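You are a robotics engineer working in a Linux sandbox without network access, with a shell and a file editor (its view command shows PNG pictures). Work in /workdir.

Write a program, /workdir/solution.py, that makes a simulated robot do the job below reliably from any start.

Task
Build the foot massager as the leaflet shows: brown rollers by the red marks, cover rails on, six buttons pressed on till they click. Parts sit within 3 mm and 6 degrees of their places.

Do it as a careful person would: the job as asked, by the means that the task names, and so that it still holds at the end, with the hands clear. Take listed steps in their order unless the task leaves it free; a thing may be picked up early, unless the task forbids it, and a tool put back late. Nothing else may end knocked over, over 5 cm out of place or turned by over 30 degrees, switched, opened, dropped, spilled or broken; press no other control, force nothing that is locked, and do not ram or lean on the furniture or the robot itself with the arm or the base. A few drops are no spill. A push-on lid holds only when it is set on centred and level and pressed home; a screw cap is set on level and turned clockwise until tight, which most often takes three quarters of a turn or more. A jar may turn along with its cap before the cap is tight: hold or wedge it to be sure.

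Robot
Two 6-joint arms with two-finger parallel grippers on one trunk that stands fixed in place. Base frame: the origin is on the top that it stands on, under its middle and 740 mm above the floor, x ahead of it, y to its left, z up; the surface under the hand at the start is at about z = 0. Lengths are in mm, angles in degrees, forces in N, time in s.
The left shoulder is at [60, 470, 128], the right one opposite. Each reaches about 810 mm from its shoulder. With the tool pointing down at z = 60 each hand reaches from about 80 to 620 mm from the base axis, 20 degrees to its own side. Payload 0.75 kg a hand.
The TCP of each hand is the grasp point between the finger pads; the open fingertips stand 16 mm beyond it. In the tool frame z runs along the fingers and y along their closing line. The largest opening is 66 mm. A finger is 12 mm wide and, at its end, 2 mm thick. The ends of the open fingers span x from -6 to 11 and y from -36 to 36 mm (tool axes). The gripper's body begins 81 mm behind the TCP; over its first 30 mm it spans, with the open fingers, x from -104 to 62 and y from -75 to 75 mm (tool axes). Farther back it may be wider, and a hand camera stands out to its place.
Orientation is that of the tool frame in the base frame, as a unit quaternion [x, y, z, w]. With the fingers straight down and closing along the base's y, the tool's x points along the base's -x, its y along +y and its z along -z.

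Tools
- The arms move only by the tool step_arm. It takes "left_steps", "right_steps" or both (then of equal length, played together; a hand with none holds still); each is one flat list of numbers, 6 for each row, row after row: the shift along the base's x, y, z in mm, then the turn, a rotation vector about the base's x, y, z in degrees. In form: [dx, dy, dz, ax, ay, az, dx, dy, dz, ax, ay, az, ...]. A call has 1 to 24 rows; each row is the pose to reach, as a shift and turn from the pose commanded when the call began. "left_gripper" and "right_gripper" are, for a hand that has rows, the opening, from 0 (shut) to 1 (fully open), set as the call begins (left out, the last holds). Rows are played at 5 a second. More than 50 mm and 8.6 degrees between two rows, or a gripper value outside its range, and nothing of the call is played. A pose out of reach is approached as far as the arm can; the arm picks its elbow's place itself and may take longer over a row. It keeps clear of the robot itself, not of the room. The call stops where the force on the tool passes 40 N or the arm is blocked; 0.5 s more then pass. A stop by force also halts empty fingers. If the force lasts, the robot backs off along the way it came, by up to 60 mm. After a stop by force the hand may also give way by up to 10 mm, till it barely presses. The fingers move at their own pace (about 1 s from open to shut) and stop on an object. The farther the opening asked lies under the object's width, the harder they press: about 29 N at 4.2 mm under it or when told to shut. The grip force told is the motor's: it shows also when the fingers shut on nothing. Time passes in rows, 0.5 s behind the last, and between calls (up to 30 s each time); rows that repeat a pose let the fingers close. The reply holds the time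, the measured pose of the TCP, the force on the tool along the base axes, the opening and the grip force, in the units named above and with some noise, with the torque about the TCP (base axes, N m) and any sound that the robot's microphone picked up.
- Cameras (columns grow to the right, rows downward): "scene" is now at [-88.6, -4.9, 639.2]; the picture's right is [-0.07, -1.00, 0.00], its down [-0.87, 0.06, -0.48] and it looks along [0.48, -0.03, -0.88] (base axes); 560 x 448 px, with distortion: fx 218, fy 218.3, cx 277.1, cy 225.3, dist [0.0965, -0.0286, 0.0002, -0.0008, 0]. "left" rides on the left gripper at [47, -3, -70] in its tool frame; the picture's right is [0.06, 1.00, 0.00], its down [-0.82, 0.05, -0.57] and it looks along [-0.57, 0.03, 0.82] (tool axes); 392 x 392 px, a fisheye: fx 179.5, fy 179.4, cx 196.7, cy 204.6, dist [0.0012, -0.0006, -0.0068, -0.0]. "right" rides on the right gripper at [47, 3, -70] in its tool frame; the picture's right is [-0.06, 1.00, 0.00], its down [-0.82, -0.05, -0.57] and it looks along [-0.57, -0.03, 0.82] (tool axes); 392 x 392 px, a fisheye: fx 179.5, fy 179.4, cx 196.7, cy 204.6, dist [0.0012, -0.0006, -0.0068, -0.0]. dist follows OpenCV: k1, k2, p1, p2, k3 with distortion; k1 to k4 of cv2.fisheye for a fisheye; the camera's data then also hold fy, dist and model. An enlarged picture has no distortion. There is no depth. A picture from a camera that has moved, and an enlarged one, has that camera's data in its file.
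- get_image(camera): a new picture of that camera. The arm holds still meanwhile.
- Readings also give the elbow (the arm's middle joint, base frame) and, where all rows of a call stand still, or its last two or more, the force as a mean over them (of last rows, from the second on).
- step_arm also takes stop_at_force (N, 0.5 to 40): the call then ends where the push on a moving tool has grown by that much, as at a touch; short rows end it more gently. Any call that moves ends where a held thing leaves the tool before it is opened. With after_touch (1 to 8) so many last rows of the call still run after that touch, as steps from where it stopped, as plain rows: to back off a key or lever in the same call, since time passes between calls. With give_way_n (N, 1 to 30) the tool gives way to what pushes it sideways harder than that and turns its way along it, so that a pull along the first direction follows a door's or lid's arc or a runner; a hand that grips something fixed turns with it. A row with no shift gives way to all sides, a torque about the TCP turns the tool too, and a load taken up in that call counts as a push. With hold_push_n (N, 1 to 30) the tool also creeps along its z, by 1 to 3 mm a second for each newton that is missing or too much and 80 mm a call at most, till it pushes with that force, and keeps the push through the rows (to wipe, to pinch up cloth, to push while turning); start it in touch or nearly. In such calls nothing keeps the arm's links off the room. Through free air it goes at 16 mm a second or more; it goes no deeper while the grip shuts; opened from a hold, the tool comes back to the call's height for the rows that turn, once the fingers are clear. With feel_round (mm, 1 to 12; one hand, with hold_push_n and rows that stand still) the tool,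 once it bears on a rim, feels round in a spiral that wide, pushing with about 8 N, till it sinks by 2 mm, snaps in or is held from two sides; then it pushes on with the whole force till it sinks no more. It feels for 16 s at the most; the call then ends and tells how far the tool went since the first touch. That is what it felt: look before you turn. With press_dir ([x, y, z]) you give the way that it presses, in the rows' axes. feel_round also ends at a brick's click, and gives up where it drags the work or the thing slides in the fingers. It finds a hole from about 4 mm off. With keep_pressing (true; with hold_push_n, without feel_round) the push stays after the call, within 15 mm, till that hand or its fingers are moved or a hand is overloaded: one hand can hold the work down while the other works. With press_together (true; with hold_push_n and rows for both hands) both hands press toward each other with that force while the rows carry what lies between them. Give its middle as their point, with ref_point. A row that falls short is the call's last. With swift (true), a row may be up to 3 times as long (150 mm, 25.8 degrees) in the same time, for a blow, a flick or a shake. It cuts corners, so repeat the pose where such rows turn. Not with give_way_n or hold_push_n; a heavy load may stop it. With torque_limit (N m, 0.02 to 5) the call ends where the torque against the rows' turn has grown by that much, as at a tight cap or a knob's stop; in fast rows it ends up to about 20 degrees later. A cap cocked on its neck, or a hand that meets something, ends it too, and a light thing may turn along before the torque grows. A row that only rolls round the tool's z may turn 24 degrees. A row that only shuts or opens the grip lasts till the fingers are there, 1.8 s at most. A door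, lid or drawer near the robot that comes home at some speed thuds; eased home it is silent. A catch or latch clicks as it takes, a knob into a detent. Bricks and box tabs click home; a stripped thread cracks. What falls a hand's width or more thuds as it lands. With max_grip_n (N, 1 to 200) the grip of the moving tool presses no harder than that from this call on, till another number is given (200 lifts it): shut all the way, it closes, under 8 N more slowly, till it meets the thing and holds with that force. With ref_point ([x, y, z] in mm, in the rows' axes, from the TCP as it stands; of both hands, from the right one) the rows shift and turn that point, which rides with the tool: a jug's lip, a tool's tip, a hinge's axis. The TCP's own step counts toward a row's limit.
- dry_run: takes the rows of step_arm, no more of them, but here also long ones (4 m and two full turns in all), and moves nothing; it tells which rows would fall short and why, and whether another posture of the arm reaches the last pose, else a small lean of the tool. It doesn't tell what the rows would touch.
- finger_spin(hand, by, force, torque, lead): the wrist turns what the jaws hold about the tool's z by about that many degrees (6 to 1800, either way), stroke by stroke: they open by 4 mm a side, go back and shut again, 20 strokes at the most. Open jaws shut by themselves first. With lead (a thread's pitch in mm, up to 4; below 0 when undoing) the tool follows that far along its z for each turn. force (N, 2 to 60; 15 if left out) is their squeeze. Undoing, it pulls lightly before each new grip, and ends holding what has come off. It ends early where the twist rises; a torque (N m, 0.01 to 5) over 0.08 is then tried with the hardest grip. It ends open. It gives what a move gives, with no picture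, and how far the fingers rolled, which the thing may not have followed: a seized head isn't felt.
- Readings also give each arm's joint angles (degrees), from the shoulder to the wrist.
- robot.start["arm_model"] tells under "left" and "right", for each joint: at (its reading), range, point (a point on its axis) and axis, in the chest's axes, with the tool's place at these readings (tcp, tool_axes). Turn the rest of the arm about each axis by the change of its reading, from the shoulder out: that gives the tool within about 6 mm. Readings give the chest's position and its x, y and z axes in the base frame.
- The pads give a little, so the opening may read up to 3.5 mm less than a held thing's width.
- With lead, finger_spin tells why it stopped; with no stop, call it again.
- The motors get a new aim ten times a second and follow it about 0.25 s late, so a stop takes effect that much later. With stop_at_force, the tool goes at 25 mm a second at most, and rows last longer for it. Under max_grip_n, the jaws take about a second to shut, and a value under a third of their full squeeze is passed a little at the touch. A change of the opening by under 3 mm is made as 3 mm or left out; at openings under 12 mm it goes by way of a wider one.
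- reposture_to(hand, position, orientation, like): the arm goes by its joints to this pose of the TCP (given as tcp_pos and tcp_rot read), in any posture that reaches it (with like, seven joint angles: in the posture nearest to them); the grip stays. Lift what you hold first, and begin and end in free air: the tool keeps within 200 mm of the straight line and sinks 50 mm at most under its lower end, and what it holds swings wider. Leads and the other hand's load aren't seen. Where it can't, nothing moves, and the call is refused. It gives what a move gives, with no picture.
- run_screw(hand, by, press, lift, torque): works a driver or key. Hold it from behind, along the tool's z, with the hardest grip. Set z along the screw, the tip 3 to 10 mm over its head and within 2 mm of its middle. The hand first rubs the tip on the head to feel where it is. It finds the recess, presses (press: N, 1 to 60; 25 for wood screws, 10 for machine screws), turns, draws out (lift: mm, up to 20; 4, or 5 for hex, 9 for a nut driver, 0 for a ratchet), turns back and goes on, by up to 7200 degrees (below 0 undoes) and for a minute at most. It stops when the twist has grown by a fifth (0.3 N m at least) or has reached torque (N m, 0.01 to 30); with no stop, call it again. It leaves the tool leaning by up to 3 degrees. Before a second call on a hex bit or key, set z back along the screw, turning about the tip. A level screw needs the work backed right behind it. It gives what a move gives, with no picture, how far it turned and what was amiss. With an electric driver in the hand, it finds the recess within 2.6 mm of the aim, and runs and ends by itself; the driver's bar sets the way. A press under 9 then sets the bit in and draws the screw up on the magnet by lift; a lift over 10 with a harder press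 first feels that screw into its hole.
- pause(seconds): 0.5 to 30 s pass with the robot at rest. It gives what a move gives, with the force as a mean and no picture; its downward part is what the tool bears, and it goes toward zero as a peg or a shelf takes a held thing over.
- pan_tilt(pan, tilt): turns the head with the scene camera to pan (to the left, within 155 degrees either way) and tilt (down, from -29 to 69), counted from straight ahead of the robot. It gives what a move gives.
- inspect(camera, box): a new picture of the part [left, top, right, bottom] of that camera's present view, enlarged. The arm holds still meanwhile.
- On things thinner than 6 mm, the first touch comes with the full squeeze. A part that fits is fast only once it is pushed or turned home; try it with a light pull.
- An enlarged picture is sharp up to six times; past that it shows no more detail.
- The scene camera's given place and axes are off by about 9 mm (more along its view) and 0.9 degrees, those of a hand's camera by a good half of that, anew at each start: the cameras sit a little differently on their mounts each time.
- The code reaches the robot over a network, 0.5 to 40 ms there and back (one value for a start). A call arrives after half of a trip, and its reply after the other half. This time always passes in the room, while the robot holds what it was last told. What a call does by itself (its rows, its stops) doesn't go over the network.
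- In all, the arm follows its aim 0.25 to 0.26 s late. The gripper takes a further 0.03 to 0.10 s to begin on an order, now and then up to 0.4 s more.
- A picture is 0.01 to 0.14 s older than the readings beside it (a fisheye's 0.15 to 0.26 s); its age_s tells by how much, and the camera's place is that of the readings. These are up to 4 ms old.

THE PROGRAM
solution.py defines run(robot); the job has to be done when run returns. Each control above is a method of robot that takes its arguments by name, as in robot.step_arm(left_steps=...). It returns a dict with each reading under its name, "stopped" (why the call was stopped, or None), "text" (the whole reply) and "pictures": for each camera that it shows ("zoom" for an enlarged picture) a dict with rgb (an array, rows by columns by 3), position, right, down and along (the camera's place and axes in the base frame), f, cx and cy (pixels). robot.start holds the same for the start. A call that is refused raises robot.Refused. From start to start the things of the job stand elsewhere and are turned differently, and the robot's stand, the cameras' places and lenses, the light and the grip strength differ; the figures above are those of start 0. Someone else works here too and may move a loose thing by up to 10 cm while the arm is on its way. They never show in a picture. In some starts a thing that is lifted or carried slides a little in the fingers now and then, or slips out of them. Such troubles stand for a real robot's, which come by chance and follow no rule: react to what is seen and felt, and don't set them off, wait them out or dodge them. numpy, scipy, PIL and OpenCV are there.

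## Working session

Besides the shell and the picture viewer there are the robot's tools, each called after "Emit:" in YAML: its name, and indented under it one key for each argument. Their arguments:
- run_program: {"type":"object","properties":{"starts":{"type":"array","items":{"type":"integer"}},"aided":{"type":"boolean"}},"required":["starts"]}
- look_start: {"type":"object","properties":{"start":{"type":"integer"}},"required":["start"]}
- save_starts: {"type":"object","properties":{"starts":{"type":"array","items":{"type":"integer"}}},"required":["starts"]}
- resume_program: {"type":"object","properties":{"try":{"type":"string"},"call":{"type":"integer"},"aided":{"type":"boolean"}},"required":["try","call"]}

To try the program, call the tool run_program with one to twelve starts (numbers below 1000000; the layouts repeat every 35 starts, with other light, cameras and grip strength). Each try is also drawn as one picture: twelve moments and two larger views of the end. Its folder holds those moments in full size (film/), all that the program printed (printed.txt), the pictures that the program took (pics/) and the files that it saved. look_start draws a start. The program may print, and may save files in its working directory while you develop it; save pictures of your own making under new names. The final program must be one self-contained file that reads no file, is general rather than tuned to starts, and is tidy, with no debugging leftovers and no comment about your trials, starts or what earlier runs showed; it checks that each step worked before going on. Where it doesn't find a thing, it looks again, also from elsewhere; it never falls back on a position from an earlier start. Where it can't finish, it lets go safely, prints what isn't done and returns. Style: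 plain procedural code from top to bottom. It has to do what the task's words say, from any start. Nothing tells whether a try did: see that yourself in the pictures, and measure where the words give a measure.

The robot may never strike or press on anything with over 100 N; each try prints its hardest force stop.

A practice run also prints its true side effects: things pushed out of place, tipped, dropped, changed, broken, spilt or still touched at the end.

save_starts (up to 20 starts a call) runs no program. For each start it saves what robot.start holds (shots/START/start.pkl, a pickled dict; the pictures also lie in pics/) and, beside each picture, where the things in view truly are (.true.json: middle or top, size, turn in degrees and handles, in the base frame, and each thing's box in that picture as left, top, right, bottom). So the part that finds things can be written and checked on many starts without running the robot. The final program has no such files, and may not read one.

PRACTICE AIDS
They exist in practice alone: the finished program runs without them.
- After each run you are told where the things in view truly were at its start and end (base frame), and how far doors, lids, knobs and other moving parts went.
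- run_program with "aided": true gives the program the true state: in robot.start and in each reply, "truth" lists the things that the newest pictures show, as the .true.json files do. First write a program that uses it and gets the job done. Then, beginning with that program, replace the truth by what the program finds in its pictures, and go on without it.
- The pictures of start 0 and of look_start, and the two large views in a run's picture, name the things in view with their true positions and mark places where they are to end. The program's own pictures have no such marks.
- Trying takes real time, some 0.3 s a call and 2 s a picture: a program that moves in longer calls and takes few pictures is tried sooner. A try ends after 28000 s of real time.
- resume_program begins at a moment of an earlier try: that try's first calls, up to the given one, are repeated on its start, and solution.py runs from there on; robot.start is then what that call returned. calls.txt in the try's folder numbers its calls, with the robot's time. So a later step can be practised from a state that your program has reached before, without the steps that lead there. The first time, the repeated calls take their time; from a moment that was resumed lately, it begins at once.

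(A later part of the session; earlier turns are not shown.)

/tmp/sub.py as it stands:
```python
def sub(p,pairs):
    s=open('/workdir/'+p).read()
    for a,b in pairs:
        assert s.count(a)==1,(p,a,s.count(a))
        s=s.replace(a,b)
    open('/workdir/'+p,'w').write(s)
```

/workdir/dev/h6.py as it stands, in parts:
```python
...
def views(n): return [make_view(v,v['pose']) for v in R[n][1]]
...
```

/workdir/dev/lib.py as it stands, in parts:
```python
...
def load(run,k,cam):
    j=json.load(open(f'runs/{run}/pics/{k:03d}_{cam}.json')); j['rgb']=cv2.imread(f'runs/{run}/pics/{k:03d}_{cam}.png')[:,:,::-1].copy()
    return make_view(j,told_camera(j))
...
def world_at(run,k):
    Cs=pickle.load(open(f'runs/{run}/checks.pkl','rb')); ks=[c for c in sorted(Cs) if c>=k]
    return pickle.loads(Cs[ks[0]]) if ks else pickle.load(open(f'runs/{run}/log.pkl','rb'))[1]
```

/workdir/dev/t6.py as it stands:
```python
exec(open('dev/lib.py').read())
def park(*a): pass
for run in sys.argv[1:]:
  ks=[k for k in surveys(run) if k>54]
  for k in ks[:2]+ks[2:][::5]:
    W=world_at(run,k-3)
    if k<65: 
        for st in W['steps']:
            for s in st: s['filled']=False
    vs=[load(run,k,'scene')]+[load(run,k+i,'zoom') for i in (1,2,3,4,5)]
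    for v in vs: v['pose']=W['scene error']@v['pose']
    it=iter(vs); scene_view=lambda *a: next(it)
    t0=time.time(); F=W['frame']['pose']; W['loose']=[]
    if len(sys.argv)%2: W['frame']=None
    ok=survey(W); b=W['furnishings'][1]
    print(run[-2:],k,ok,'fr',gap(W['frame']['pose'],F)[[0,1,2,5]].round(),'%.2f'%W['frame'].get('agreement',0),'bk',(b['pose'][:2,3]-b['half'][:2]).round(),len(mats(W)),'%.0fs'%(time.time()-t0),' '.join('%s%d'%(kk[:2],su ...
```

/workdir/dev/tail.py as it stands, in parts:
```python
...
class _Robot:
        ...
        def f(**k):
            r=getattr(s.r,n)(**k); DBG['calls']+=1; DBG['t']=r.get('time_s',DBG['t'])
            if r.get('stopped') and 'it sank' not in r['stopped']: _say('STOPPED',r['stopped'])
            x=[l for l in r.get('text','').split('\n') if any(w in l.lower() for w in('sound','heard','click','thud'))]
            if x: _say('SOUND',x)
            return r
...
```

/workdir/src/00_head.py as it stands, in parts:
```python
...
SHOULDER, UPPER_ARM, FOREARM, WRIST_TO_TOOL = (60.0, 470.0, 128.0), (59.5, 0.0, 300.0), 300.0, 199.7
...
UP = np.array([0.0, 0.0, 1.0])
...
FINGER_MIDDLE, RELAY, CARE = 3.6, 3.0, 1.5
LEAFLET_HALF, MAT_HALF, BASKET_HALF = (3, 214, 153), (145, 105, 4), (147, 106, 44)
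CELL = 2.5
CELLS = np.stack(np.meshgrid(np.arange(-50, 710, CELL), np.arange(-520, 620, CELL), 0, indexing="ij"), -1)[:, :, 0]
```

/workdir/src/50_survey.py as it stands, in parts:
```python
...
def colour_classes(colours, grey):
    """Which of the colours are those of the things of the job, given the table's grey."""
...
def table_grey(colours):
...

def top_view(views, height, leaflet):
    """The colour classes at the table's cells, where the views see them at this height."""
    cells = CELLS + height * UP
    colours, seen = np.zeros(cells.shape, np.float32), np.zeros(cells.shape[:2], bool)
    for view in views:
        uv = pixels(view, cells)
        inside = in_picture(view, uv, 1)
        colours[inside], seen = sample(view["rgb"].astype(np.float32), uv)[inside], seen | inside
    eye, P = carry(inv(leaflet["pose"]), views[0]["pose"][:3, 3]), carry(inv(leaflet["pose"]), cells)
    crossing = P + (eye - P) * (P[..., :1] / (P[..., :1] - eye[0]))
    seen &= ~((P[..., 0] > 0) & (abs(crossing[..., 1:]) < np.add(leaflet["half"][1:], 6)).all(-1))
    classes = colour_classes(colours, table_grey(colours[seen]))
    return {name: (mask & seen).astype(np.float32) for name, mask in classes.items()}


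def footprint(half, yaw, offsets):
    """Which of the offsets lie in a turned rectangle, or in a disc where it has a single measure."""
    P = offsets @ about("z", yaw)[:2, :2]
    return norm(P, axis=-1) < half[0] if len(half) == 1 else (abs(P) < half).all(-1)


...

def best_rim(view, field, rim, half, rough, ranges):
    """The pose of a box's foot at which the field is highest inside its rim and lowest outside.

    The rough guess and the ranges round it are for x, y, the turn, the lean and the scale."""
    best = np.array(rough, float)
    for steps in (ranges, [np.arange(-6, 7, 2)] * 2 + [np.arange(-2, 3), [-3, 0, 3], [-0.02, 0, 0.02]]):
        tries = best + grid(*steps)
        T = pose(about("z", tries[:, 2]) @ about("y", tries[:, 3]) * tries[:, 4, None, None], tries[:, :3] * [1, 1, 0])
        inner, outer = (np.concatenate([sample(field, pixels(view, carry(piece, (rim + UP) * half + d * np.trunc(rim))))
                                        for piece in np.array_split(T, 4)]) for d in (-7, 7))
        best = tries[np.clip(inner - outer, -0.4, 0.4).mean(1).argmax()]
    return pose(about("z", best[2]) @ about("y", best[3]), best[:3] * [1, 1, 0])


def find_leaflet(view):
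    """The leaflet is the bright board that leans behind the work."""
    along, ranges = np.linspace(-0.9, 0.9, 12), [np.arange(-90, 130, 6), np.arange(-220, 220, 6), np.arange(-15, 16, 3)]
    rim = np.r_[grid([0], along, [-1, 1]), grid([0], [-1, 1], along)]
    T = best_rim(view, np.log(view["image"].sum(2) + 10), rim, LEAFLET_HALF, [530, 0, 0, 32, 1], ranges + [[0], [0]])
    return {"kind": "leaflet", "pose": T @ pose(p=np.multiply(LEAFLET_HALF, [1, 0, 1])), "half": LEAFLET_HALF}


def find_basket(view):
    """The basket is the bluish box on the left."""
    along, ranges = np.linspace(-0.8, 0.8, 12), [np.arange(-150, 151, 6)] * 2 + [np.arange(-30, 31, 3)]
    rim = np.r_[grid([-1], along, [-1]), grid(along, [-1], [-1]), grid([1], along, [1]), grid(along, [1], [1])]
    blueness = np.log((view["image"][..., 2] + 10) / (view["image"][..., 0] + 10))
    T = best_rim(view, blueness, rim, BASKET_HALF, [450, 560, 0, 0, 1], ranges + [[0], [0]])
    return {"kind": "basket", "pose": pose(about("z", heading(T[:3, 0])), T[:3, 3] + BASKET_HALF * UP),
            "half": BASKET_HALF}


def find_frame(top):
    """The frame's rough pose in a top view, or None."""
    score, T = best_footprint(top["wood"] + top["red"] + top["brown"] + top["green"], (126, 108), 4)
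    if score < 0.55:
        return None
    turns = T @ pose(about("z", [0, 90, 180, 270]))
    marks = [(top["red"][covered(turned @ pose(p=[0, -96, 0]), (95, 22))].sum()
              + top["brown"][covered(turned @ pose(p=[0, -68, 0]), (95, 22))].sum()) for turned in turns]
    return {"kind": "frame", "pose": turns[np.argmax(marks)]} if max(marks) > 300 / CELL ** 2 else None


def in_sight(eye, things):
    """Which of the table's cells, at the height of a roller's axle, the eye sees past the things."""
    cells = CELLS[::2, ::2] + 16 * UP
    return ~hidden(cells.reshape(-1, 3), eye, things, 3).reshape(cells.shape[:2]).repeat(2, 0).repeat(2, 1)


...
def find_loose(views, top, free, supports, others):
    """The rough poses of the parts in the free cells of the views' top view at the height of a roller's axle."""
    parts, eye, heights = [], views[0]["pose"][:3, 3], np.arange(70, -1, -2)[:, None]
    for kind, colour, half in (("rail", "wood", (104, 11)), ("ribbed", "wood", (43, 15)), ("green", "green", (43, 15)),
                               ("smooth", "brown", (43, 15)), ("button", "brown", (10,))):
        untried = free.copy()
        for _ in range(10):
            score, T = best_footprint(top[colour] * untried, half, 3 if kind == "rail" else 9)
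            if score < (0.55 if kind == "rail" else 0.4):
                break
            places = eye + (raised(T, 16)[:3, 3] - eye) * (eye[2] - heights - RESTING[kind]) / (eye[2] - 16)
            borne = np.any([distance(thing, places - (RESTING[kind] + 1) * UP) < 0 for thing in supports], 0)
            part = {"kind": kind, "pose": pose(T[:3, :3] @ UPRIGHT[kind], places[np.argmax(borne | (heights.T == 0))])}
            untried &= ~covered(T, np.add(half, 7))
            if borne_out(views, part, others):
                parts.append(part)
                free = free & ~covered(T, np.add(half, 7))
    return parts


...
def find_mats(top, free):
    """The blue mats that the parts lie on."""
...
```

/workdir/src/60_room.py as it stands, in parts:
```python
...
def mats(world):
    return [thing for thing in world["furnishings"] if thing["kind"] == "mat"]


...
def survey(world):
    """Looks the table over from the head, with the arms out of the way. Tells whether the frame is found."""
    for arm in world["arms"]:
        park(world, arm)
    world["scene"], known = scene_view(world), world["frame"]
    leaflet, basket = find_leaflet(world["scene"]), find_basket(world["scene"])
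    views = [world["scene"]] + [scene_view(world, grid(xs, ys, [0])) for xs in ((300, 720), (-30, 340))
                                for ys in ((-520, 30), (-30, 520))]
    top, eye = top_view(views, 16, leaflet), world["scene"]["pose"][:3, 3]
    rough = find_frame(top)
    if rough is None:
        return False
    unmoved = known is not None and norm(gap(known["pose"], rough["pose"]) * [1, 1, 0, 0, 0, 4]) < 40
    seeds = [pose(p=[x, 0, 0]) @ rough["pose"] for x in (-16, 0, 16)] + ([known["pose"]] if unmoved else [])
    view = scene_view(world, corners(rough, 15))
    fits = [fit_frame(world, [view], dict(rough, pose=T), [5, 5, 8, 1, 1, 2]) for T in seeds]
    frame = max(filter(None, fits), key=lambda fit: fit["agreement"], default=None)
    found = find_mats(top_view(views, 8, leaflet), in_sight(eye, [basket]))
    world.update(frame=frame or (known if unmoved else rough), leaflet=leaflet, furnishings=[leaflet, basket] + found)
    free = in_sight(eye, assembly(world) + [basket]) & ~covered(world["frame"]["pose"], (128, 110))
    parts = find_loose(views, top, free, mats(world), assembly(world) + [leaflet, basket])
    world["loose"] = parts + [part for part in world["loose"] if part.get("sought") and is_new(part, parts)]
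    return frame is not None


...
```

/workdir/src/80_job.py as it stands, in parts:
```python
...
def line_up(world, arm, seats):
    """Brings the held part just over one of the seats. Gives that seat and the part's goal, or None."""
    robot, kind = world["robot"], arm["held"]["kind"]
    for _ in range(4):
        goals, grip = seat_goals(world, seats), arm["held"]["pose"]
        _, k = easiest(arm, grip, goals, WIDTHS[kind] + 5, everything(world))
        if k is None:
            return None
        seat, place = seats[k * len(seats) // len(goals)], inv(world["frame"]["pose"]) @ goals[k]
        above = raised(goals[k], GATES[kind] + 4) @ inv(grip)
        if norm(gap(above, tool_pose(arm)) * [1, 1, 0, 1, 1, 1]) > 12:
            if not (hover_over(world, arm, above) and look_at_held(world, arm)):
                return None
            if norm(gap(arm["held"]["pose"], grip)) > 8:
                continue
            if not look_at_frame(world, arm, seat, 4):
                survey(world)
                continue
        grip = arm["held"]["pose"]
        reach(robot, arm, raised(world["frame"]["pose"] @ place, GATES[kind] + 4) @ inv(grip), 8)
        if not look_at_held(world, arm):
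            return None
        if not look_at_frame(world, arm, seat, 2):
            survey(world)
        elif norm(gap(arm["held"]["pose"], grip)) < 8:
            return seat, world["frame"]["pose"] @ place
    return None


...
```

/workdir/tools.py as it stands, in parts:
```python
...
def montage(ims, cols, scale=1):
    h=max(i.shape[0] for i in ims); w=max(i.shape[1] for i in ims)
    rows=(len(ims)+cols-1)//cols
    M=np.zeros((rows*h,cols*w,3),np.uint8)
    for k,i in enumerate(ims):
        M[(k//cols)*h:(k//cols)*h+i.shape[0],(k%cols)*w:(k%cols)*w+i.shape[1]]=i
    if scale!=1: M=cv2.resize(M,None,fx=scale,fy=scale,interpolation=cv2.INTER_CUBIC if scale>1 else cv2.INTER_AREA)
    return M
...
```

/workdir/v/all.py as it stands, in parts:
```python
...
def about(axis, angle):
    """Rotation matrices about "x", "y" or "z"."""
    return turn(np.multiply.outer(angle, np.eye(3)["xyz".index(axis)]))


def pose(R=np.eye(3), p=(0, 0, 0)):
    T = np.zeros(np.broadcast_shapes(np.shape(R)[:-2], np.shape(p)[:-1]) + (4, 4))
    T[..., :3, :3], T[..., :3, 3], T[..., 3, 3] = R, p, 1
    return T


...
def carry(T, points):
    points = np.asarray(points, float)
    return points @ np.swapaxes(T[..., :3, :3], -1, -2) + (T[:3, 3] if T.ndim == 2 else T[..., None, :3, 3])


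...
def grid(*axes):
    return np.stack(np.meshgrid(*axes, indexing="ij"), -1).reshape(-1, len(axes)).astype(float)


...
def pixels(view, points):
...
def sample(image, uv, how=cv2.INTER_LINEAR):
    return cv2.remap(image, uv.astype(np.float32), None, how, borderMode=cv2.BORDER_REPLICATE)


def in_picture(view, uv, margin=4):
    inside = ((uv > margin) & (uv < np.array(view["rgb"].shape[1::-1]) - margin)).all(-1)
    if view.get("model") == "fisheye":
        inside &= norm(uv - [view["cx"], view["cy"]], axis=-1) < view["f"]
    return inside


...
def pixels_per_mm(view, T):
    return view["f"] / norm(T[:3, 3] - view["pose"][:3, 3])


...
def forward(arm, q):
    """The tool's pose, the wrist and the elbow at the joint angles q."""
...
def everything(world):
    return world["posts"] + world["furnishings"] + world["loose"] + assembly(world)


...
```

```bash
cd /workdir && export OMP_NUM_THREADS=1 && grep -B7 -A6 "line_up -> None" runs/024_start89/printed.txt | cut -c1-170; grep -B6 -A4 "entered False" runs/024_start{48,59,66,89}/printed.txt | cut -c15-170 | grep -v "f[0-9]*_frame" | head -70
```

```text
[253 401s]  TAKE green (180.1 -235.1 15.7|9 90)
[258 412s]   f061_green (180.3 -235.1 20.4|13 84) moved [ 0.18 -0.01  4.75  0.99 -6.24  4.44] agr 1.23
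[261 416s]   f062_green (179.8 -234.4 20.3|13 83) moved [-0.54  0.71 -0.15  0.09 -0.32 -0.09] agr 1.23
[263 420s]   settle True [ 0.12  0.28 -0.42 -0.37  0.3   0.05]
[266 424s]    f063_green (3.6 0.1 5.1|-180 106) moved [-0.23  0.1  -0.54 -0.03 -0.87  0.11] agr 1.30
[266 424s]   held True (3.6 0.1 5.1|-180 106) open 29.5
[266 424s]  take -> ('right', 'direct', 'cost 2.9', 'tilt 10', 'open', 29.5)
[266 424s]   line_up -> None
[266 424s]  fit_on -> False
[270 430s]    f064_green (3.5 0.1 5.2|-180 106) moved [-0.11  0.02  0.1   0.02  0.08 -0.1 ] agr 1.31
[270 430s]   held True (3.5 0.1 5.2|-180 106) open 29.5
[272 435s]   lower [-0.45 -1.03  0.43 -0.24 -0.03  0.25] [-0.32 -2.66  0.64]
[276 442s]  set_down -> True (109.6 78.9 15.7|-60 90)
[276 442s]  TAKE green (109.6 78.9 15.7|-60 90)
48/printed.txt-[503 733s]    held True (-42.7 1.1 9.9|180 90) open 20.9
48/printed.txt-[510 739s]   settle True [ 0.48  0.1   1.38  0.22 -0.13 -0.02]
48/printed.txt-[514 745s]   lower [-0.21 -0.86 21.71 -0.1  -0.29  0.01] [ 0.34 -2.24 13.24]
48/printed.txt-[517 745s]     f136_rail (-42.7 1.1 9.9|180 90) moved [ 0.   -0.03  0.01  0.15  0.03  0.02] agr 1.03
48/printed.txt-[517 745s]    held True (-42.7 1.1 9.9|180 90) open 20.9
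48/printed.txt:[517 745s]   entered False [-2.16 -0.59 21.24 -0.03 -0.15 -0.05]
48/printed.txt-[522 749s]     f137_rail (-42.7 1.1 9.6|180 90) moved [-0.02  0.03 -0.3   0.22 -0.28 -0.05] agr 1.03
48/printed.txt-[522 749s]    held True (-42.7 1.1 9.6|180 90) open 20.9
48/printed.txt-[530 757s]   settle True [-0.07 -0.11  2.06 -0.25  0.04 -0.15]

59/printed.txt-[145 228s]    held True (4.0 -0.3 4.5|180 88) open 29.4
59/printed.txt-[151 234s]   settle True [ 0.01  0.22 -0.28 -0.03 -0.02  0.25]
59/printed.txt-[158 244s]   lower [-0.85  0.28  7.24 -0.81 -0.42 -0.06] [-2.6   3.11  9.55]
59/printed.txt-[159 244s]     f041_ribbed (3.9 -0.1 3.9|179 94) moved [-0.09  0.23 -0.58 -0.01 -6.27 -0.67] agr 0.62
59/printed.txt-[159 244s]    held True (3.9 -0.1 3.9|179 94) open 29.1
59/printed.txt:[159 244s]   entered False [ 0.31  0.12  7.72 -7.14 -0.57  0.59]
59/printed.txt-[162 248s]     f042_ribbed (4.1 -0.3 3.4|179 92) moved [ 0.2  -0.21 -0.49  0.01  2.08  0.29] agr 0.67
59/printed.txt-[162 248s]    held True (4.0 -0.2 3.6|179 92) open 29.1
59/printed.txt-[168 255s]   settle True [ 0.01 -0.23  0.52  1.39  0.19  0.05]

66/printed.txt-[147 230s]    held True (5.0 -0.2 4.3|-180 90) open 29.5
66/printed.txt-[152 235s]   settle True [ 0.58  0.16 -0.97  0.13 -0.   -0.16]
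66/printed.txt-[158 243s]   lower [ 0.79  1.23  8.53 -0.22 -0.11  0.13] [ 1.15  0.15 11.71]
66/printed.txt-[159 243s]     f041_ribbed (5.1 -0.3 4.5|180 98) moved [ 0.15 -0.09  0.18  0.03 -7.99 -0.35] agr 0.55
66/printed.txt-[159 243s]    held True (5.1 -0.3 4.5|180 98) open 29.5
66/printed.txt:[159 243s]   entered False [ 0.1   0.3   8.4  -8.29 -0.19  0.43]
66/printed.txt-[162 248s]     f042_ribbed (5.2 -0.3 4.4|180 98) moved [ 0.03 -0.01 -0.06  0.    0.53 -0.02] agr 0.59
66/printed.txt-[162 248s]    held True (5.1 -0.3 4.4|180 98) open 29.5
66/printed.txt-[166 252s]   settle True [-0.06 -0.17  1.53  0.75  0.27 -0.36]

66/printed.txt-[915 1402s]    held True (2.4 0.7 12.4|0 142) open 19.5
66/printed.txt-[919 1406s]   settle True [-0.21 -0.49  0.96 -0.54  0.72 -0.01]
66/printed.txt-[921 1417s]   press False [5.64 4.13 0.3 ] [-2.11 -4.75 -1.32]
66/printed.txt-[922 1417s]     f235_button (5.1 0.9 3.4|0 143) moved [ 2.66  0.21 -8.94  0.    0.   -0.  ] agr 0.95
66/printed.txt-[922 1417s]    held True (5.1 0.9 3.4|0 143) open 19.5
66/printed.txt:[922 1417s]   entered False [ 3.56  2.65  9.03  1.68 -0.35 -0.95]
66/printed.txt-[923 1420s]  fit_on -> False
66/printed.txt-[930 1439s]    f236_button (5.1 0.9 4.0|0 142) moved [ 0.02 -0.04  0.57  0.   -0.   -0.  ] agr 1.18
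66/printed.txt-[930 1439s]   held True (5.1 0.9 3.4|0 143) open 19.5
66/printed.txt-[937 1450s]   lower [ 0.05  1.6   3.88  0.5  -0.65 -1.84] [ 0.99 -1.96 11.06]

89/printed.txt-[300 484s]    held True (3.3 0.5 3.1|-180 97) open 29.5
89/printed.txt-[305 490s]   settle True [ 0.55 -0.08 -0.67  0.53 -0.22 -0.09]
89/printed.txt-[309 496s]   lower [-1.12 -0.32 13.8  -0.06  0.33  0.5 ] [-4.86  4.95  5.1 ]
89/printed.txt-[310 496s]     f072_green (3.2 0.5 2.9|-180 95) moved [-0.04 -0.05 -0.19  0.01  2.63 -0.25] agr 1.14
89/printed.txt-[310 496s]    held True (3.2 0.5 3.0|-180 95) open 29.5
89/printed.txt:[310 496s]   entered False [ 0.82  0.27 13.58 -0.52 -1.8   0.67]
89/printed.txt-[313 500s]     f073_green (3.2 0.5 2.9|-180 94) moved [ 0.01  0.03 -0.14  0.01  0.69 -0.1 ] agr 1.05
89/printed.txt-[313 500s]    held True (3.2 0.5 3.0|-180 95) open 29.5
89/printed.txt-[319 507s]   settle True [ 0.13 -0.58 -1.05  0.29 -0.08  0.05]

89/printed.txt-[447 671s]    held True (-42.3 0.2 9.9|-180 90) open 20.8
89/printed.txt-[458 683s]   settle False [-0.64 -0.07 -0.55  0.55  0.25 -0.02]
89/printed.txt-[461 687s]   lower [ 2.37 -0.44 21.47  0.09 -0.67  0.23] [ 2.58 -3.38 11.38]
89/printed.txt-[464 687s]     f111_rail (-42.3 0.4 9.7|180 90) moved [ 0.    0.18 -0.19 -0.16 -0.16 -0.21] agr 1.08
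89/printed.txt-[464 687s]    held True (-42.3 0.4 9.8|180 90) open 20.8
89/printed.txt:[464 687s]   entered False [ 3.25  0.5  21.56 -0.09 -0.7   0.37]
89/printed.txt-[469 692s]     f112_rail (-42.3 0.5 9.7|180 90) moved [-0.01  0.07 -0.06 -0.2  -0.1  -0.06] agr 1.07
89/printed.txt-[469 692s]    held True (-42.3 0.5 9.7|180 90) open 20.8
89/printed.txt-[476 699s]   settle True [ 0.24  0.14  1.84  0.07 -0.06  0.12]
```

```bash
cd /workdir && python3 - <<'E'
import cv2
from tools import *
ims=[cv2.imread(f'runs/024_start{n}/{k}') for n in (59,66) for k in ('f039_ribbed.jpg','f041_ribbed.jpg','f042_ribbed.jpg')]
cv2.imwrite('v/a.png',montage(ims,3,.9))
E
grep -h "f0\(3[5-9]\|4[0-5]\)_rib" runs/024_start{59,66}/printed.txt | cut -c1-150
```

```text
[132 211s]   f035_ribbed (309.5 274.6 23.9|-87 90) moved [-0.3  -0.16 -0.1  -0.06  0.    0.03] agr 1.18
[138 220s]    f036_ribbed (4.0 -0.3 4.3|180 87) moved [ 0.93 -0.32  0.44 -0.    2.61 -0.36] agr 0.88
[141 224s]     f037_ribbed (3.8 -0.2 4.8|179 88) moved [-0.26  0.12  0.46 -0.01 -0.49 -0.23] agr 0.68
[145 228s]     f039_ribbed (4.0 -0.3 4.5|180 88) moved [ 0.03 -0.    0.06  0.01 -0.2   0.27] agr 0.64
[159 244s]     f041_ribbed (3.9 -0.1 3.9|179 94) moved [-0.09  0.23 -0.58 -0.01 -6.27 -0.67] agr 0.62
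[162 248s]     f042_ribbed (4.1 -0.3 3.4|179 92) moved [ 0.2  -0.21 -0.49  0.01  2.08  0.29] agr 0.67
[177 265s]     f044_ribbed (4.1 -0.1 3.4|179 92) moved [ 0.06  0.15 -0.18  0.02  0.56 -0.45] agr 0.68
[182 271s]    f045_ribbed (279.6 112.2 29.6|-86 94) moved [ 0.38 -0.26 -1.18  3.97  0.27 -0.25] agr 0.73
[135 214s]   f035_ribbed (308.2 275.2 24.3|-93 90) moved [ 0.34 -0.39  0.43 -0.18  0.01  0.06] agr 1.19
[140 222s]    f036_ribbed (5.1 -0.3 4.9|-180 88) moved [ 1.06 -0.32  0.23 -0.01  1.91  0.23] agr 0.86
[143 227s]     f037_ribbed (5.1 -0.1 5.1|180 88) moved [-0.05  0.2   0.14 -0.01  0.24 -0.55] agr 0.73
[147 230s]     f039_ribbed (5.1 -0.2 4.8|180 88) moved [ 0.13 -0.01  0.46 -0.01  1.55 -0.12] agr 0.74
[159 243s]     f041_ribbed (5.1 -0.3 4.5|180 98) moved [ 0.15 -0.09  0.18  0.03 -7.99 -0.35] agr 0.55
[162 248s]     f042_ribbed (5.2 -0.3 4.4|180 98) moved [ 0.03 -0.01 -0.06  0.    0.53 -0.02] agr 0.59
[175 262s]     f044_ribbed (5.1 -0.3 4.6|180 97) moved [-0.08  0.07  0.15 -0.    1.06  0.02] agr 0.54
[176 262s]     f045_ribbed (8.1 -2.0 17.1|177 120) moved [ 9.83 -1.71  8.48  2.09 17.74 -1.47] agr 0.26
```

View /workdir/v/a.png

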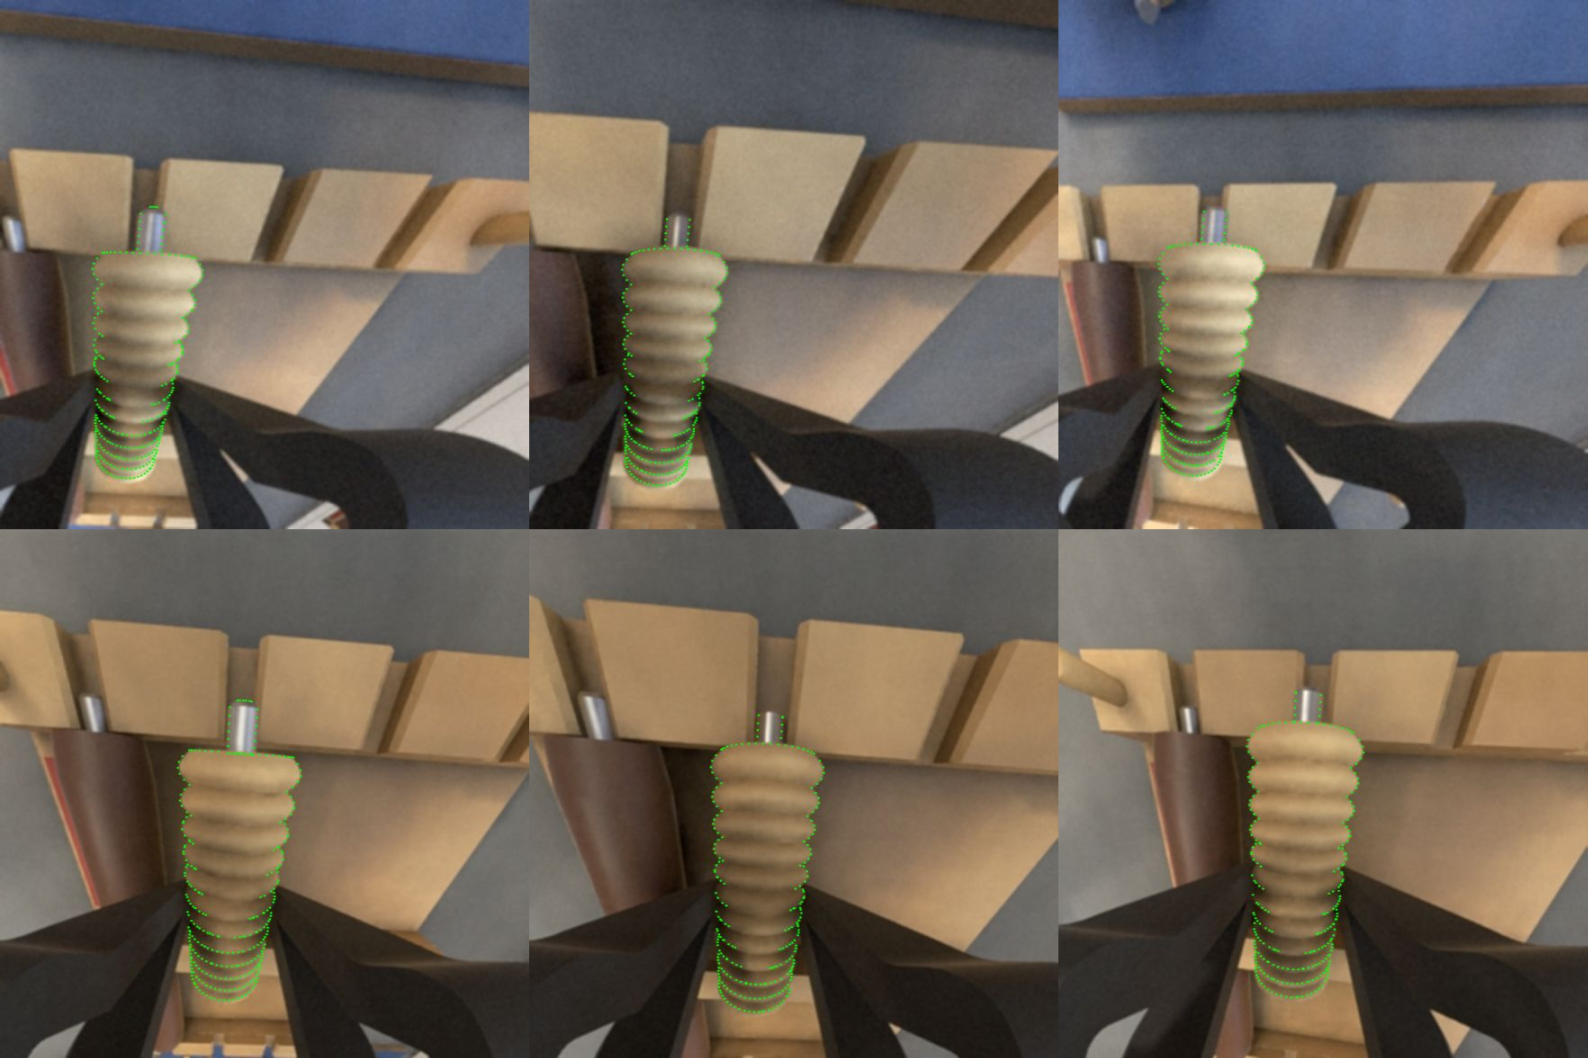

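```bash
cd /workdir && export OMP_NUM_THREADS=1 && python3 - <<'E'
import sys; sys.path.insert(0,'/tmp')
from sub import sub
sub('src/80_job.py',[("WIDTHS[kind] + 5, everything(world))","WIDTHS[kind] + 5, everything(world), 3)")])
E
for r in runs/0{13,14,15,16,17,18,19,20,21,24}_*; do grep -H -i "STOPPED\|thud" $r/printed.txt | grep -i "left the\|leaves\|slip\|thud\|no longer\|lost" | cut -c6-190; done | head -50; sed -n '/^\[27[4-9]/p' runs/024_start48/printed.txt | cut -c1-150 | head -3; grep -n "" runs/024_start48/calls.txt | sed -n 276,284p | cut -c1-200
```

```text
021_start39/printed.txt:[761 1135s]    STOPPED stopped in row 8 (left hand): the held thing left the tool; the commanded pose is now the measured one
021_start39/printed.txt:[787 1178s]    STOPPED stopped in row 7 (left hand): the held thing left the tool; the commanded pose is now the measured one
021_start43/printed.txt:[61 114s]    STOPPED stopped in row 7 (right hand): the held thing left the tool; the commanded pose is now the measured one
021_start43/printed.txt:[260 445s]    STOPPED stopped in row 9 (left hand): the held thing left the tool; the commanded pose is now the measured one
021_start61/printed.txt:[723 1092s]    STOPPED stopped in row 5 (right hand): the held thing left the tool; the commanded pose is now the measured one
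024_start59/printed.txt:[372 557s]      STOPPED stopped in row 6 (right hand): the held thing left the tool; the commanded pose is now the measured one
024_start66/printed.txt:[653 924s]    STOPPED stopped in row 5 (right hand): the held thing left the tool; the commanded pose is now the measured one
[274 415s]    f063_green (5.5 1.3 3.6|-180 96) moved [ 1.95  1.32 -0.32 -0.04  1.25  0.28] agr 1.23
[274 415s]   held True (5.5 1.3 3.6|-180 96) open 29.6
[274 415s]  take -> ('left', 'direct', 'cost 1.2', 'tilt 7', 'open', 29.6)
276:276 418.3 s step_arm
277:277 422.4 s step_arm
278:278 422.4 s inspect
279:279 425.9 s step_arm
280:280 427.0 s step_arm
281:281 428.7 s step_arm
282:282 431.6 s step_arm
283:283 433.3 s step_arm
284:284 438.1 s step_arm
```

```bash
cd /workdir && export OMP_NUM_THREADS=1 && python3 - <<'E'
exec(open('dev/lib.py').read())
import re
for r in sorted(glob.glob('runs/02[14]_*'))+sorted(glob.glob('runs/01[3-9]_*')):
    if not os.path.exists(r+'/lags.pkl'): continue
    L=pickle.load(open(r+'/lags.pkl','rb'))
    if not L: continue
    T={int(l.split()[0]):float(l.split()[1]) for l in open(r+'/calls.txt') if l[0].isdigit()}
    arm={'left':{'shoulder':np.array(SHOULDER)},'right':{'shoulder':np.array(SHOULDER)*[1,-1,1]}}
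    prev={};n=0
    for l in L:
        if len(l)<11: break
        c,h,q,held,op=l[0],l[1],l[3],l[6],l[10]
        p=forward(arm[h],q)[0][:3,3]
        if held and op>12 and h not in prev: prev[h]=(c,p); n+=1
        if h in prev and (not held or op<10):
            if held: print(r[5:],held,'lift#',n,'call',c,'after %.1fs'%(T.get(c,0)-T.get(prev[h][0],0)),'from',prev[h][1].round(),'at',p.round(),str(l[7])[:18])
            del prev[h]
    print(r[5:],'lifts',n)
E
grep -h "STOPPED.*left the" -B3 -A3 runs/021_start{39,43,61}/printed.txt | cut -c1-130
```

```text
021_start39 rail lift# 15 call 787 after 2.9s from [365. 165.  45.] at [364. 164. 107.] stopped in row 7 (
021_start39 lifts 31
021_start43 lifts 31
021_start47 lifts 27
021_start54 lifts 23
021_start61 button lift# 17 call 723 after 9.4s from [ 526. -341.   36.] at [ 479. -390.   97.] stopped in row 5 (
021_start61 lifts 26
021_start67 lifts 26
024_start48 lifts 12
024_start59 ribbed lift# 8 call 372 after 2.3s from [ 454. -209.   59.] at [ 452. -210.  108.] stopped in row 6 (
024_start59 lifts 8
024_start66 button lift# 14 call 653 after 11.7s from [ 392. -358.   54.] at [115.  97.  74.] stopped in row 5 (
024_start66 lifts 27
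024_start89 lifts 11
[754 1123s]   f169_rail (326.4 158.9 6.2|-1 90) moved [-2.71 -1.59  0.23  0.31  0.15 -0.12] agr 0.94
[757 1127s]   f170_rail (326.4 159.6 6.2|179 90) moved [-0.03  0.72 -0.02 -0.11 -0.08  0.01] agr 0.95
[759 1131s]   settle True [-0.31  0.99  0.1   0.14 -0.04  0.06]
[761 1135s]    STOPPED stopped in row 8 (left hand): the held thing left the tool; the commanded pose is now the measured one
[761 1135s]   EMPTY HAND (366.6 159.7 41.6|-1 90)
[761 1135s]   held False (-41.6 0.0 10.6|180 90) open 0.0
[762 1136s]   EMPTY HAND (366.2 160.1 41.6|-1 90)
--
[786 1175s]    f174_rail (-42.3 -0.9 11.0|-179 90) moved [ 0.44 -0.91  0.01  0.83  0.21  0.71] agr 0.97
[786 1175s]   held True (-42.3 -0.9 11.0|-179 90) open 20.9
[786 1175s]  take -> ('left', 'direct', 'cost 0.2', 'tilt 1', 'open', 20.9)
[787 1178s]    STOPPED stopped in row 7 (left hand): the held thing left the tool; the commanded pose is now the measured one
[787 1178s]   EMPTY HAND (366.2 160.2 106.3|-1 91)
[788 1182s]   EMPTY HAND (279.1 68.7 107.6|102 90)
[788 1182s]   held False (-42.3 -0.9 11.0|-179 90) open 0.0
--
[51 98s]   f016_smooth (326.8 -203.3 24.6|89 90) moved [-0.5   4.09  0.85  0.04  0.02 -0.65] agr 1.17
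[54 102s]   f017_smooth (326.9 -203.0 24.0|89 90) moved [ 0.05  0.21 -0.51  0.46 -0.   -0.09] agr 1.28
[59 110s]   settle True [-0.72  0.18  0.31  0.06  0.25 -0.19]
[61 114s]    STOPPED stopped in row 7 (right hand): the held thing left the tool; the commanded pose is now the measured one
[61 114s]   EMPTY HAND (325.7 -197.2 58.5|-91 91)
[61 114s]   held False (3.8 -0.0 4.3|180 90) open 0.0
[62 115s]   EMPTY HAND (325.7 -197.3 58.5|-91 91)
--
[251 429s]   f059_green (522.0 219.9 14.3|76 90) moved [-5.84  2.33 -1.37  0.3  -0.15  3.96] agr 1.20
[254 434s]   f060_green (521.4 219.9 14.3|76 90) moved [-0.59  0.01 -0.   -0.06  0.01  0.07] agr 1.21
[258 441s]   settle True [ 0.65  0.91 -0.15 -0.11 -0.19  0.21]
[260 445s]    STOPPED stopped in row 9 (left hand): the held thing left the tool; the commanded pose is now the measured one
[260 445s]   EMPTY HAND (523.1 225.3 44.9|-104 90)
[260 445s]   held False (4.6 0.0 3.8|180 90) open 0.0
[261 446s]   EMPTY HAND (523.2 225.2 45.0|-104 90)
--
[719 1083s]    f169_button (3.5 0.6 7.3|180 30) moved [-0.31  0.56 -1.05 -0.   -0.    0.  ] agr 1.07
[719 1083s]   held True (3.5 0.6 7.3|180 30) open 19.7
[719 1083s]  take -> ('right', 'relay', 'cost 12.1', 'tilt 29', 'open', 19.7)
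[723 1092s]    STOPPED stopped in row 5 (right hand): the held thing left the tool; the commanded pose is now the measured one
[723 1092s]   EMPTY HAND (481.5 -392.4 102.8|-105 123)
[723 1092s]   held False (3.5 0.6 7.3|180 30) open 0.0
[723 1092s]  set_down -> False False
```

```bash
cd /workdir && export OMP_NUM_THREADS=1 && cat > dev/t9.py <<'E'
exec(open('dev/lib.py').read())
CELLS = np.stack(np.meshgrid(np.arange(-50, 770, CELL), np.arange(-520, 620, CELL), 0, indexing="ij"), -1)[:, :, 0]
def ribs(view):
    L=np.log(view['image'].sum(2)+30)
    d=L-cv2.GaussianBlur(L,(0,0),2)
    return cv2.GaussianBlur(np.minimum(abs(d),.04),(0,0),2.5)
def topf(views,f):
    out=np.zeros(CELLS.shape[:2],np.float32); rgb=np.zeros(CELLS.shape,np.uint8)
    for v in views:
        uv=pixels(v,CELLS+16*UP); i=in_picture(v,uv,1); out[i]=sample(f(v),uv)[i]; rgb[i]=sample(v['rgb'],uv)[i]
    return out[::-1,::-1],rgb[::-1,::-1,::-1]
ims=[]
for run,k in (('024_start59',416),('024_start66',439),('021_start61',55),('024_start48',323)):
    W=world_at(run,k)
    vs=[load(run,k,'scene')]+[load(run,k+i,'zoom') for i in (1,2,3,4)]
    for v in vs: v['pose']=W['scene error']@v['pose']
    print([round(pixels_per_mm(v,pose(p=[400,0,0])),2) for v in vs])
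    o,rgb=topf(vs,ribs); ims+=[rgb,cv2.applyColorMap(np.clip(o/.04*255,0,255).astype(np.uint8),cv2.COLORMAP_JET)]
cv2.imwrite('v/a.png',montage(ims,4))
E
python3 dev/t9.py
```

```text
[np.float64(0.31), np.float64(0.93), np.float64(0.95), np.float64(0.74), np.float64(0.75)]
[np.float64(0.31), np.float64(0.95), np.float64(0.93), np.float64(0.76), np.float64(0.74)]
[np.float64(0.28), np.float64(0.95), np.float64(0.94), np.float64(0.76), np.float64(0.74)]
[np.float64(0.26), np.float64(0.94), np.float64(0.95), np.float64(0.75), np.float64(0.76)]
```

View /workdir/v/a.png

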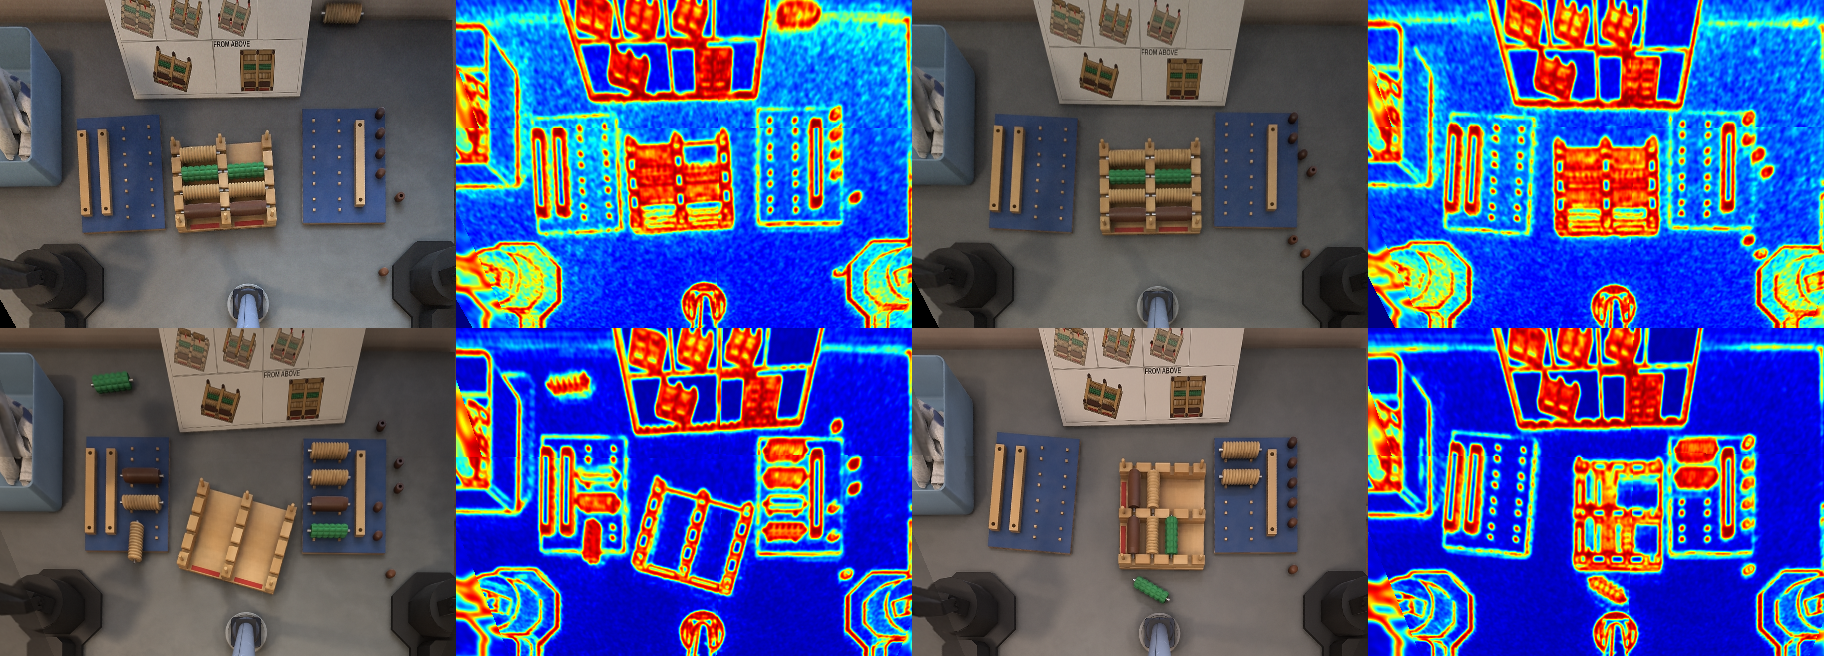

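```bash
cd /workdir && export OMP_NUM_THREADS=1 && python3 - <<'E'
import sys; sys.path.insert(0,'/tmp')
from sub import sub
s=open('src/50_survey.py').read()
a=s.index('def top_view'); b=s.index('def footprint')
s=s[:a]+'''def roughness(view):
    """How much fine pattern there is round each pixel."""
    brightness = np.log(view["image"].sum(2) + 30)
    return cv2.GaussianBlur(np.minimum(abs(brightness - cv2.GaussianBlur(brightness, (0, 0), 2)), 0.04), (0, 0), 2.5)


def top_view(views, height, leaflet):
    """The colour classes at the table's cells, where the views see them at this height."""
    cells = CELLS + height * UP
    colours, seen = np.zeros((*cells.shape[:2], 4), np.float32), np.zeros(cells.shape[:2], bool)
    for view in views:
        uv = pixels(view, cells)
        inside = in_picture(view, uv, 1)
        colours[inside], seen = sample(np.dstack([view["rgb"], roughness(view)]), uv)[inside], seen | inside
    eye, P = carry(inv(leaflet["pose"]), views[0]["pose"][:3, 3]), carry(inv(leaflet["pose"]), cells)
    crossing = P + (eye - P) * (P[..., :1] / (P[..., :1] - eye[0]))
    seen &= ~((P[..., 0] > 0) & (abs(crossing[..., 1:]) < np.add(leaflet["half"][1:], 6)).all(-1))
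    classes = colour_classes(colours[..., :3], table_grey(colours[seen, :3]))
    classes["ribs"] = (classes["wood"] | classes["brown"]) & (colours[..., 3] > 0.026)
    return {name: (mask & seen).astype(np.float32) for name, mask in classes.items()}


'''+s[b:]
a=s.index('def best_rim'); b=s.index('def find_frame')
s=s[:a]+'''def best_rim(view, field, rim, half, rough, ranges):
    """The pose of a box's foot at which the field is highest inside its rim and lowest outside.

    The rough guess is for x, y, the turn and the lean; the search goes by the ranges round the first three."""
    best, loose = np.r_[rough, 1.0], [[-3, 0, 3], [-0.02, 0, 0.02]] if rough[3] else [[0], [0]]
    for steps in ([np.arange(-r, r + 1, step) for r, step in zip(ranges, (6, 6, 3))] + [[0], [0]],
                  [np.arange(-6, 7, 2)] * 2 + [np.arange(-2, 2.1, 0.5)] + loose):
        tries = best + grid(*steps)
        T = pose(about("z", tries[:, 2]) @ about("y", tries[:, 3]) * tries[:, 4, None, None], tries[:, :3] * [1, 1, 0])
        inner, outer = (np.concatenate([sample(field, pixels(view, carry(piece, (rim + UP) * half + d * np.trunc(rim))))
                                        for piece in np.array_split(T, 4)]) for d in (-7, 7))
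        best = tries[np.clip(inner - outer, -0.4, 0.4).mean(1).argmax()]
    return pose(about("z", best[2]) @ about("y", best[3]), best[:3] * [1, 1, 0])


def find_room(view):
    """The leaflet, a bright leaning board; the basket, a bluish box; and the wall behind the grey table."""
    image, along = view["image"], np.linspace(-0.85, 0.85, 12)
    brightness, blueness = np.log(image.sum(2) + 10), np.log((image[..., 2] + 10) / (image[..., 0] + 10))
    rim = np.r_[grid([0], along, [-1, 1]), grid([0], [-1, 1], along)]
    leaflet = best_rim(view, brightness, rim, LEAFLET_HALF, [550, 0, 0, 32], [108, 216, 15])
    rim = np.r_[grid([-1], along, [-1]), grid(along, [-1], [-1]), grid([1], along, [1]), grid(along, [1], [1])]
    basket = best_rim(view, blueness, rim, BASKET_HALF, [450, 560, 0, 0], [150, 150, 30])
    rim = np.r_[grid([-1, 1], along, [0]), grid(along, [-1], [0])]
    table = best_rim(view, blueness, rim, TABLE_HALF, [340, 60, 0, 0], [90, 120, 6])
    boxes = (("leaflet", leaflet, [3, 0, 0], LEAFLET_HALF), ("basket", basket, [0, 0, 0], BASKET_HALF),
             ("wall", table, [TABLE_HALF[0] + 62, 0, 0], (50, 900, 400)))
    return [{"kind": kind, "pose": T @ pose(p=shift + half * UP), "half": half} for kind, T, shift, half in boxes]


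'''+s[b:]
open('src/50_survey.py','w').write(s)
sub('src/50_survey.py',[('''    for kind, colour, half in (("rail", "wood", (104, 11)), ("ribbed", "wood", (43, 15)), ("green", "green", (43, 15)),
                               ("smooth", "brown", (43, 15)), ("button", "brown", (10,))):
        untried = free.copy()
''','''    for kind, colour in (("rail", "wood"), ("ribbed", "wood"), ("green", "green"), ("smooth", "brown"),
                         ("ribbed", "ribs"), ("button", "brown")):
        untried, half = free.copy(), {"rail": (104, 11), "button": (10,)}.get(kind, (43, 15))
''')])
sub('src/00_head.py',[("LEAFLET_HALF, MAT_HALF, BASKET_HALF = (3, 214, 153), (145, 105, 4), (147, 106, 44)","LEAFLET_HALF, MAT_HALF, BASKET_HALF, TABLE_HALF = (3, 214, 153), (145, 105, 4), (147, 106, 44), (398, 610, 0)"),
 ("np.arange(-50, 710, CELL)","np.arange(-50, 770, CELL)")])
sub('src/60_room.py',[('''    leaflet, basket = find_leaflet(world["scene"]), find_basket(world["scene"])
''','''    leaflet, basket, wall = find_room(world["scene"])
'''),("for xs in ((300, 720), (-30, 340))","for xs in ((300, 780), (-30, 340))"),
('''    found = find_mats(top_view(views, 8, leaflet), in_sight(eye, [basket]))
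    world.update(frame=frame or (known if unmoved else rough), leaflet=leaflet, furnishings=[leaflet, basket] + found)
''','''    furnishings = [leaflet, basket, wall] + find_mats(top_view(views, 8, leaflet), in_sight(eye, [basket]))
    world.update(frame=frame or (known if unmoved else rough), leaflet=leaflet, furnishings=furnishings)
''')])
E
python3 - <<'E'
s=open('/workdir/dev/t6.py').read()
s=s.replace("len(mats(W)),","len(mats(W)),'wall',carry(W['furnishings'][2]['pose'],[[-50,-400,0],[-50,400,0]])[:,0].round(),W['furnishings'][2]['pose'][1,3].round(),[p['pose'][:3,3].round() for p in W['loose'] if p['pose'][0,3]>650],").replace("ks[:2]+ks[2:][::5]","ks[:1]+ks[2:3]")
open('/workdir/dev/t6.py','w').write(s)
E
(python3 dev/t6.py 021_start39 021_start43 021_start47 021_start54 021_start61 > v/o1.txt 2>&1 &) ; python3 dev/t6.py 021_start67  024_start48 024_start59 024_start66 024_start89 > v/o2.txt 2>&1; sleep 10; cat v/o1.txt v/o2.txt | cut -c1-400
```

```text
39 56 True fr [-1. -2. -0. -0.] 0.71 bk [323. 470.] 2 wall [739. 753.] 70.0 [] 12s sm2 ri4 gr2 ra3 bu6
39 771 True fr [-0. -0. -0. -0.] 0.66 bk [323. 472.] 2 wall [739. 753.] 72.0 [] 8s sm2 ri4 gr2 ra3 bu6
43 82 True fr [-0.  2. -1.  0.] 0.75 bk [329. 468.] 2 wall [747. 761.] 68.0 [] 12s sm3 ri4 gr2 ra3 bu6
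43 628 True fr [ 0.  2. -0. -0.] 0.60 bk [329. 466.] 2 wall [745. 759.] 70.0 [] 10s sm2 ri5 gr2 ra4 bu6
47 57 True fr [-1.  1. -0.  0.] 0.70 bk [315. 478.] 2 wall [742. 749.] 80.0 [] 12s sm2 ri4 gr2 ra3 bu6
47 965 True fr [-0. -0. -0. -0.] 0.77 bk [315. 478.] 2 wall [742. 749.] 80.0 [] 9s sm2 ri4 gr2 ra3 bu6
54 56 True fr [-0. -1. -0. -0.] 0.71 bk [311. 424.] 2 wall [745. 738.] 38.0 [] 14s sm2 ri4 gr2 ra3 bu6
54 849 True fr [-0. -0. -0. -0.] 0.74 bk [311. 432.] 2 wall [747. 740.] 38.0 [] 10s sm2 ri4 gr2 ra3 bu6
61 55 True fr [ 0.  0. -1. -0.] 0.74 bk [321. 470.] 2 wall [740. 747.] 78.0 [] 13s sm2 ri4 gr2 ra3 bu5
61 1128 True fr [-0. -0. -0. -0.] 0.82 bk [319. 472.] 2 wall [740. 747.] 78.0 [] 9s sm2 ri4 gr2 ra3 bu6
67 56 True fr [-1. -0. -1. -0.] 0.72 bk [319. 474.] 2 wall [746. 746.] 82.0 [] 13s sm2 ri4 gr2 ra3 bu6
67 906 True fr [-0. -0. -0. -0.] 0.79 bk [319. 472.] 2 wall [746. 746.] 82.0 [] 9s sm2 ri4 gr2 ra3 bu6
48 57 True fr [-1. -0. -1. -0.] 0.71 bk [313. 476.] 2 wall [744. 744.] 84.0 [] 13s sm2 ri4 gr2 ra3 bu6
48 461 True fr [-0.  0. -1. -0.] 0.59 bk [313. 476.] 2 wall [742. 742.] 84.0 [] 10s sm2 ri4 gr2 ra4 bu6
59 58 True fr [ 1.  0. -1.  0.] 0.73 bk [313. 478.] 2 wall [744. 744.] 84.0 [] 14s sm2 ri4 gr2 ra3 bu6
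59 416 True fr [-0.  0.  0. -0.] 0.79 bk [313. 478.] 2 wall [744. 744.] 84.0 [array([ 735., -240.,   16.])] 14s sm2 ri5 gr2 ra3 bu6
66 58 True fr [-0.  1. -1.  0.] 0.72 bk [317. 474.] 2 wall [733. 747.] 74.0 [] 12s sm2 ri4 gr2 ra3 bu6
66 608 True fr [0. 0. 0. 0.] 0.79 bk [317. 474.] 2 wall [736. 743.] 78.0 [] 9s sm2 ri4 gr2 ra3 bu6
89 59 True fr [ 0.  1. -1. -0.] 0.73 bk [313. 432.] 2 wall [738. 745.] 34.0 [] 12s sm2 ri4 gr2 ra3 bu6
89 598 True fr [-0.  0.  0. -0.] 0.75 bk [313. 430.] 2 wall [738. 745.] 34.0 [] 10s sm2 ri4 gr2 ra3 bu6
```

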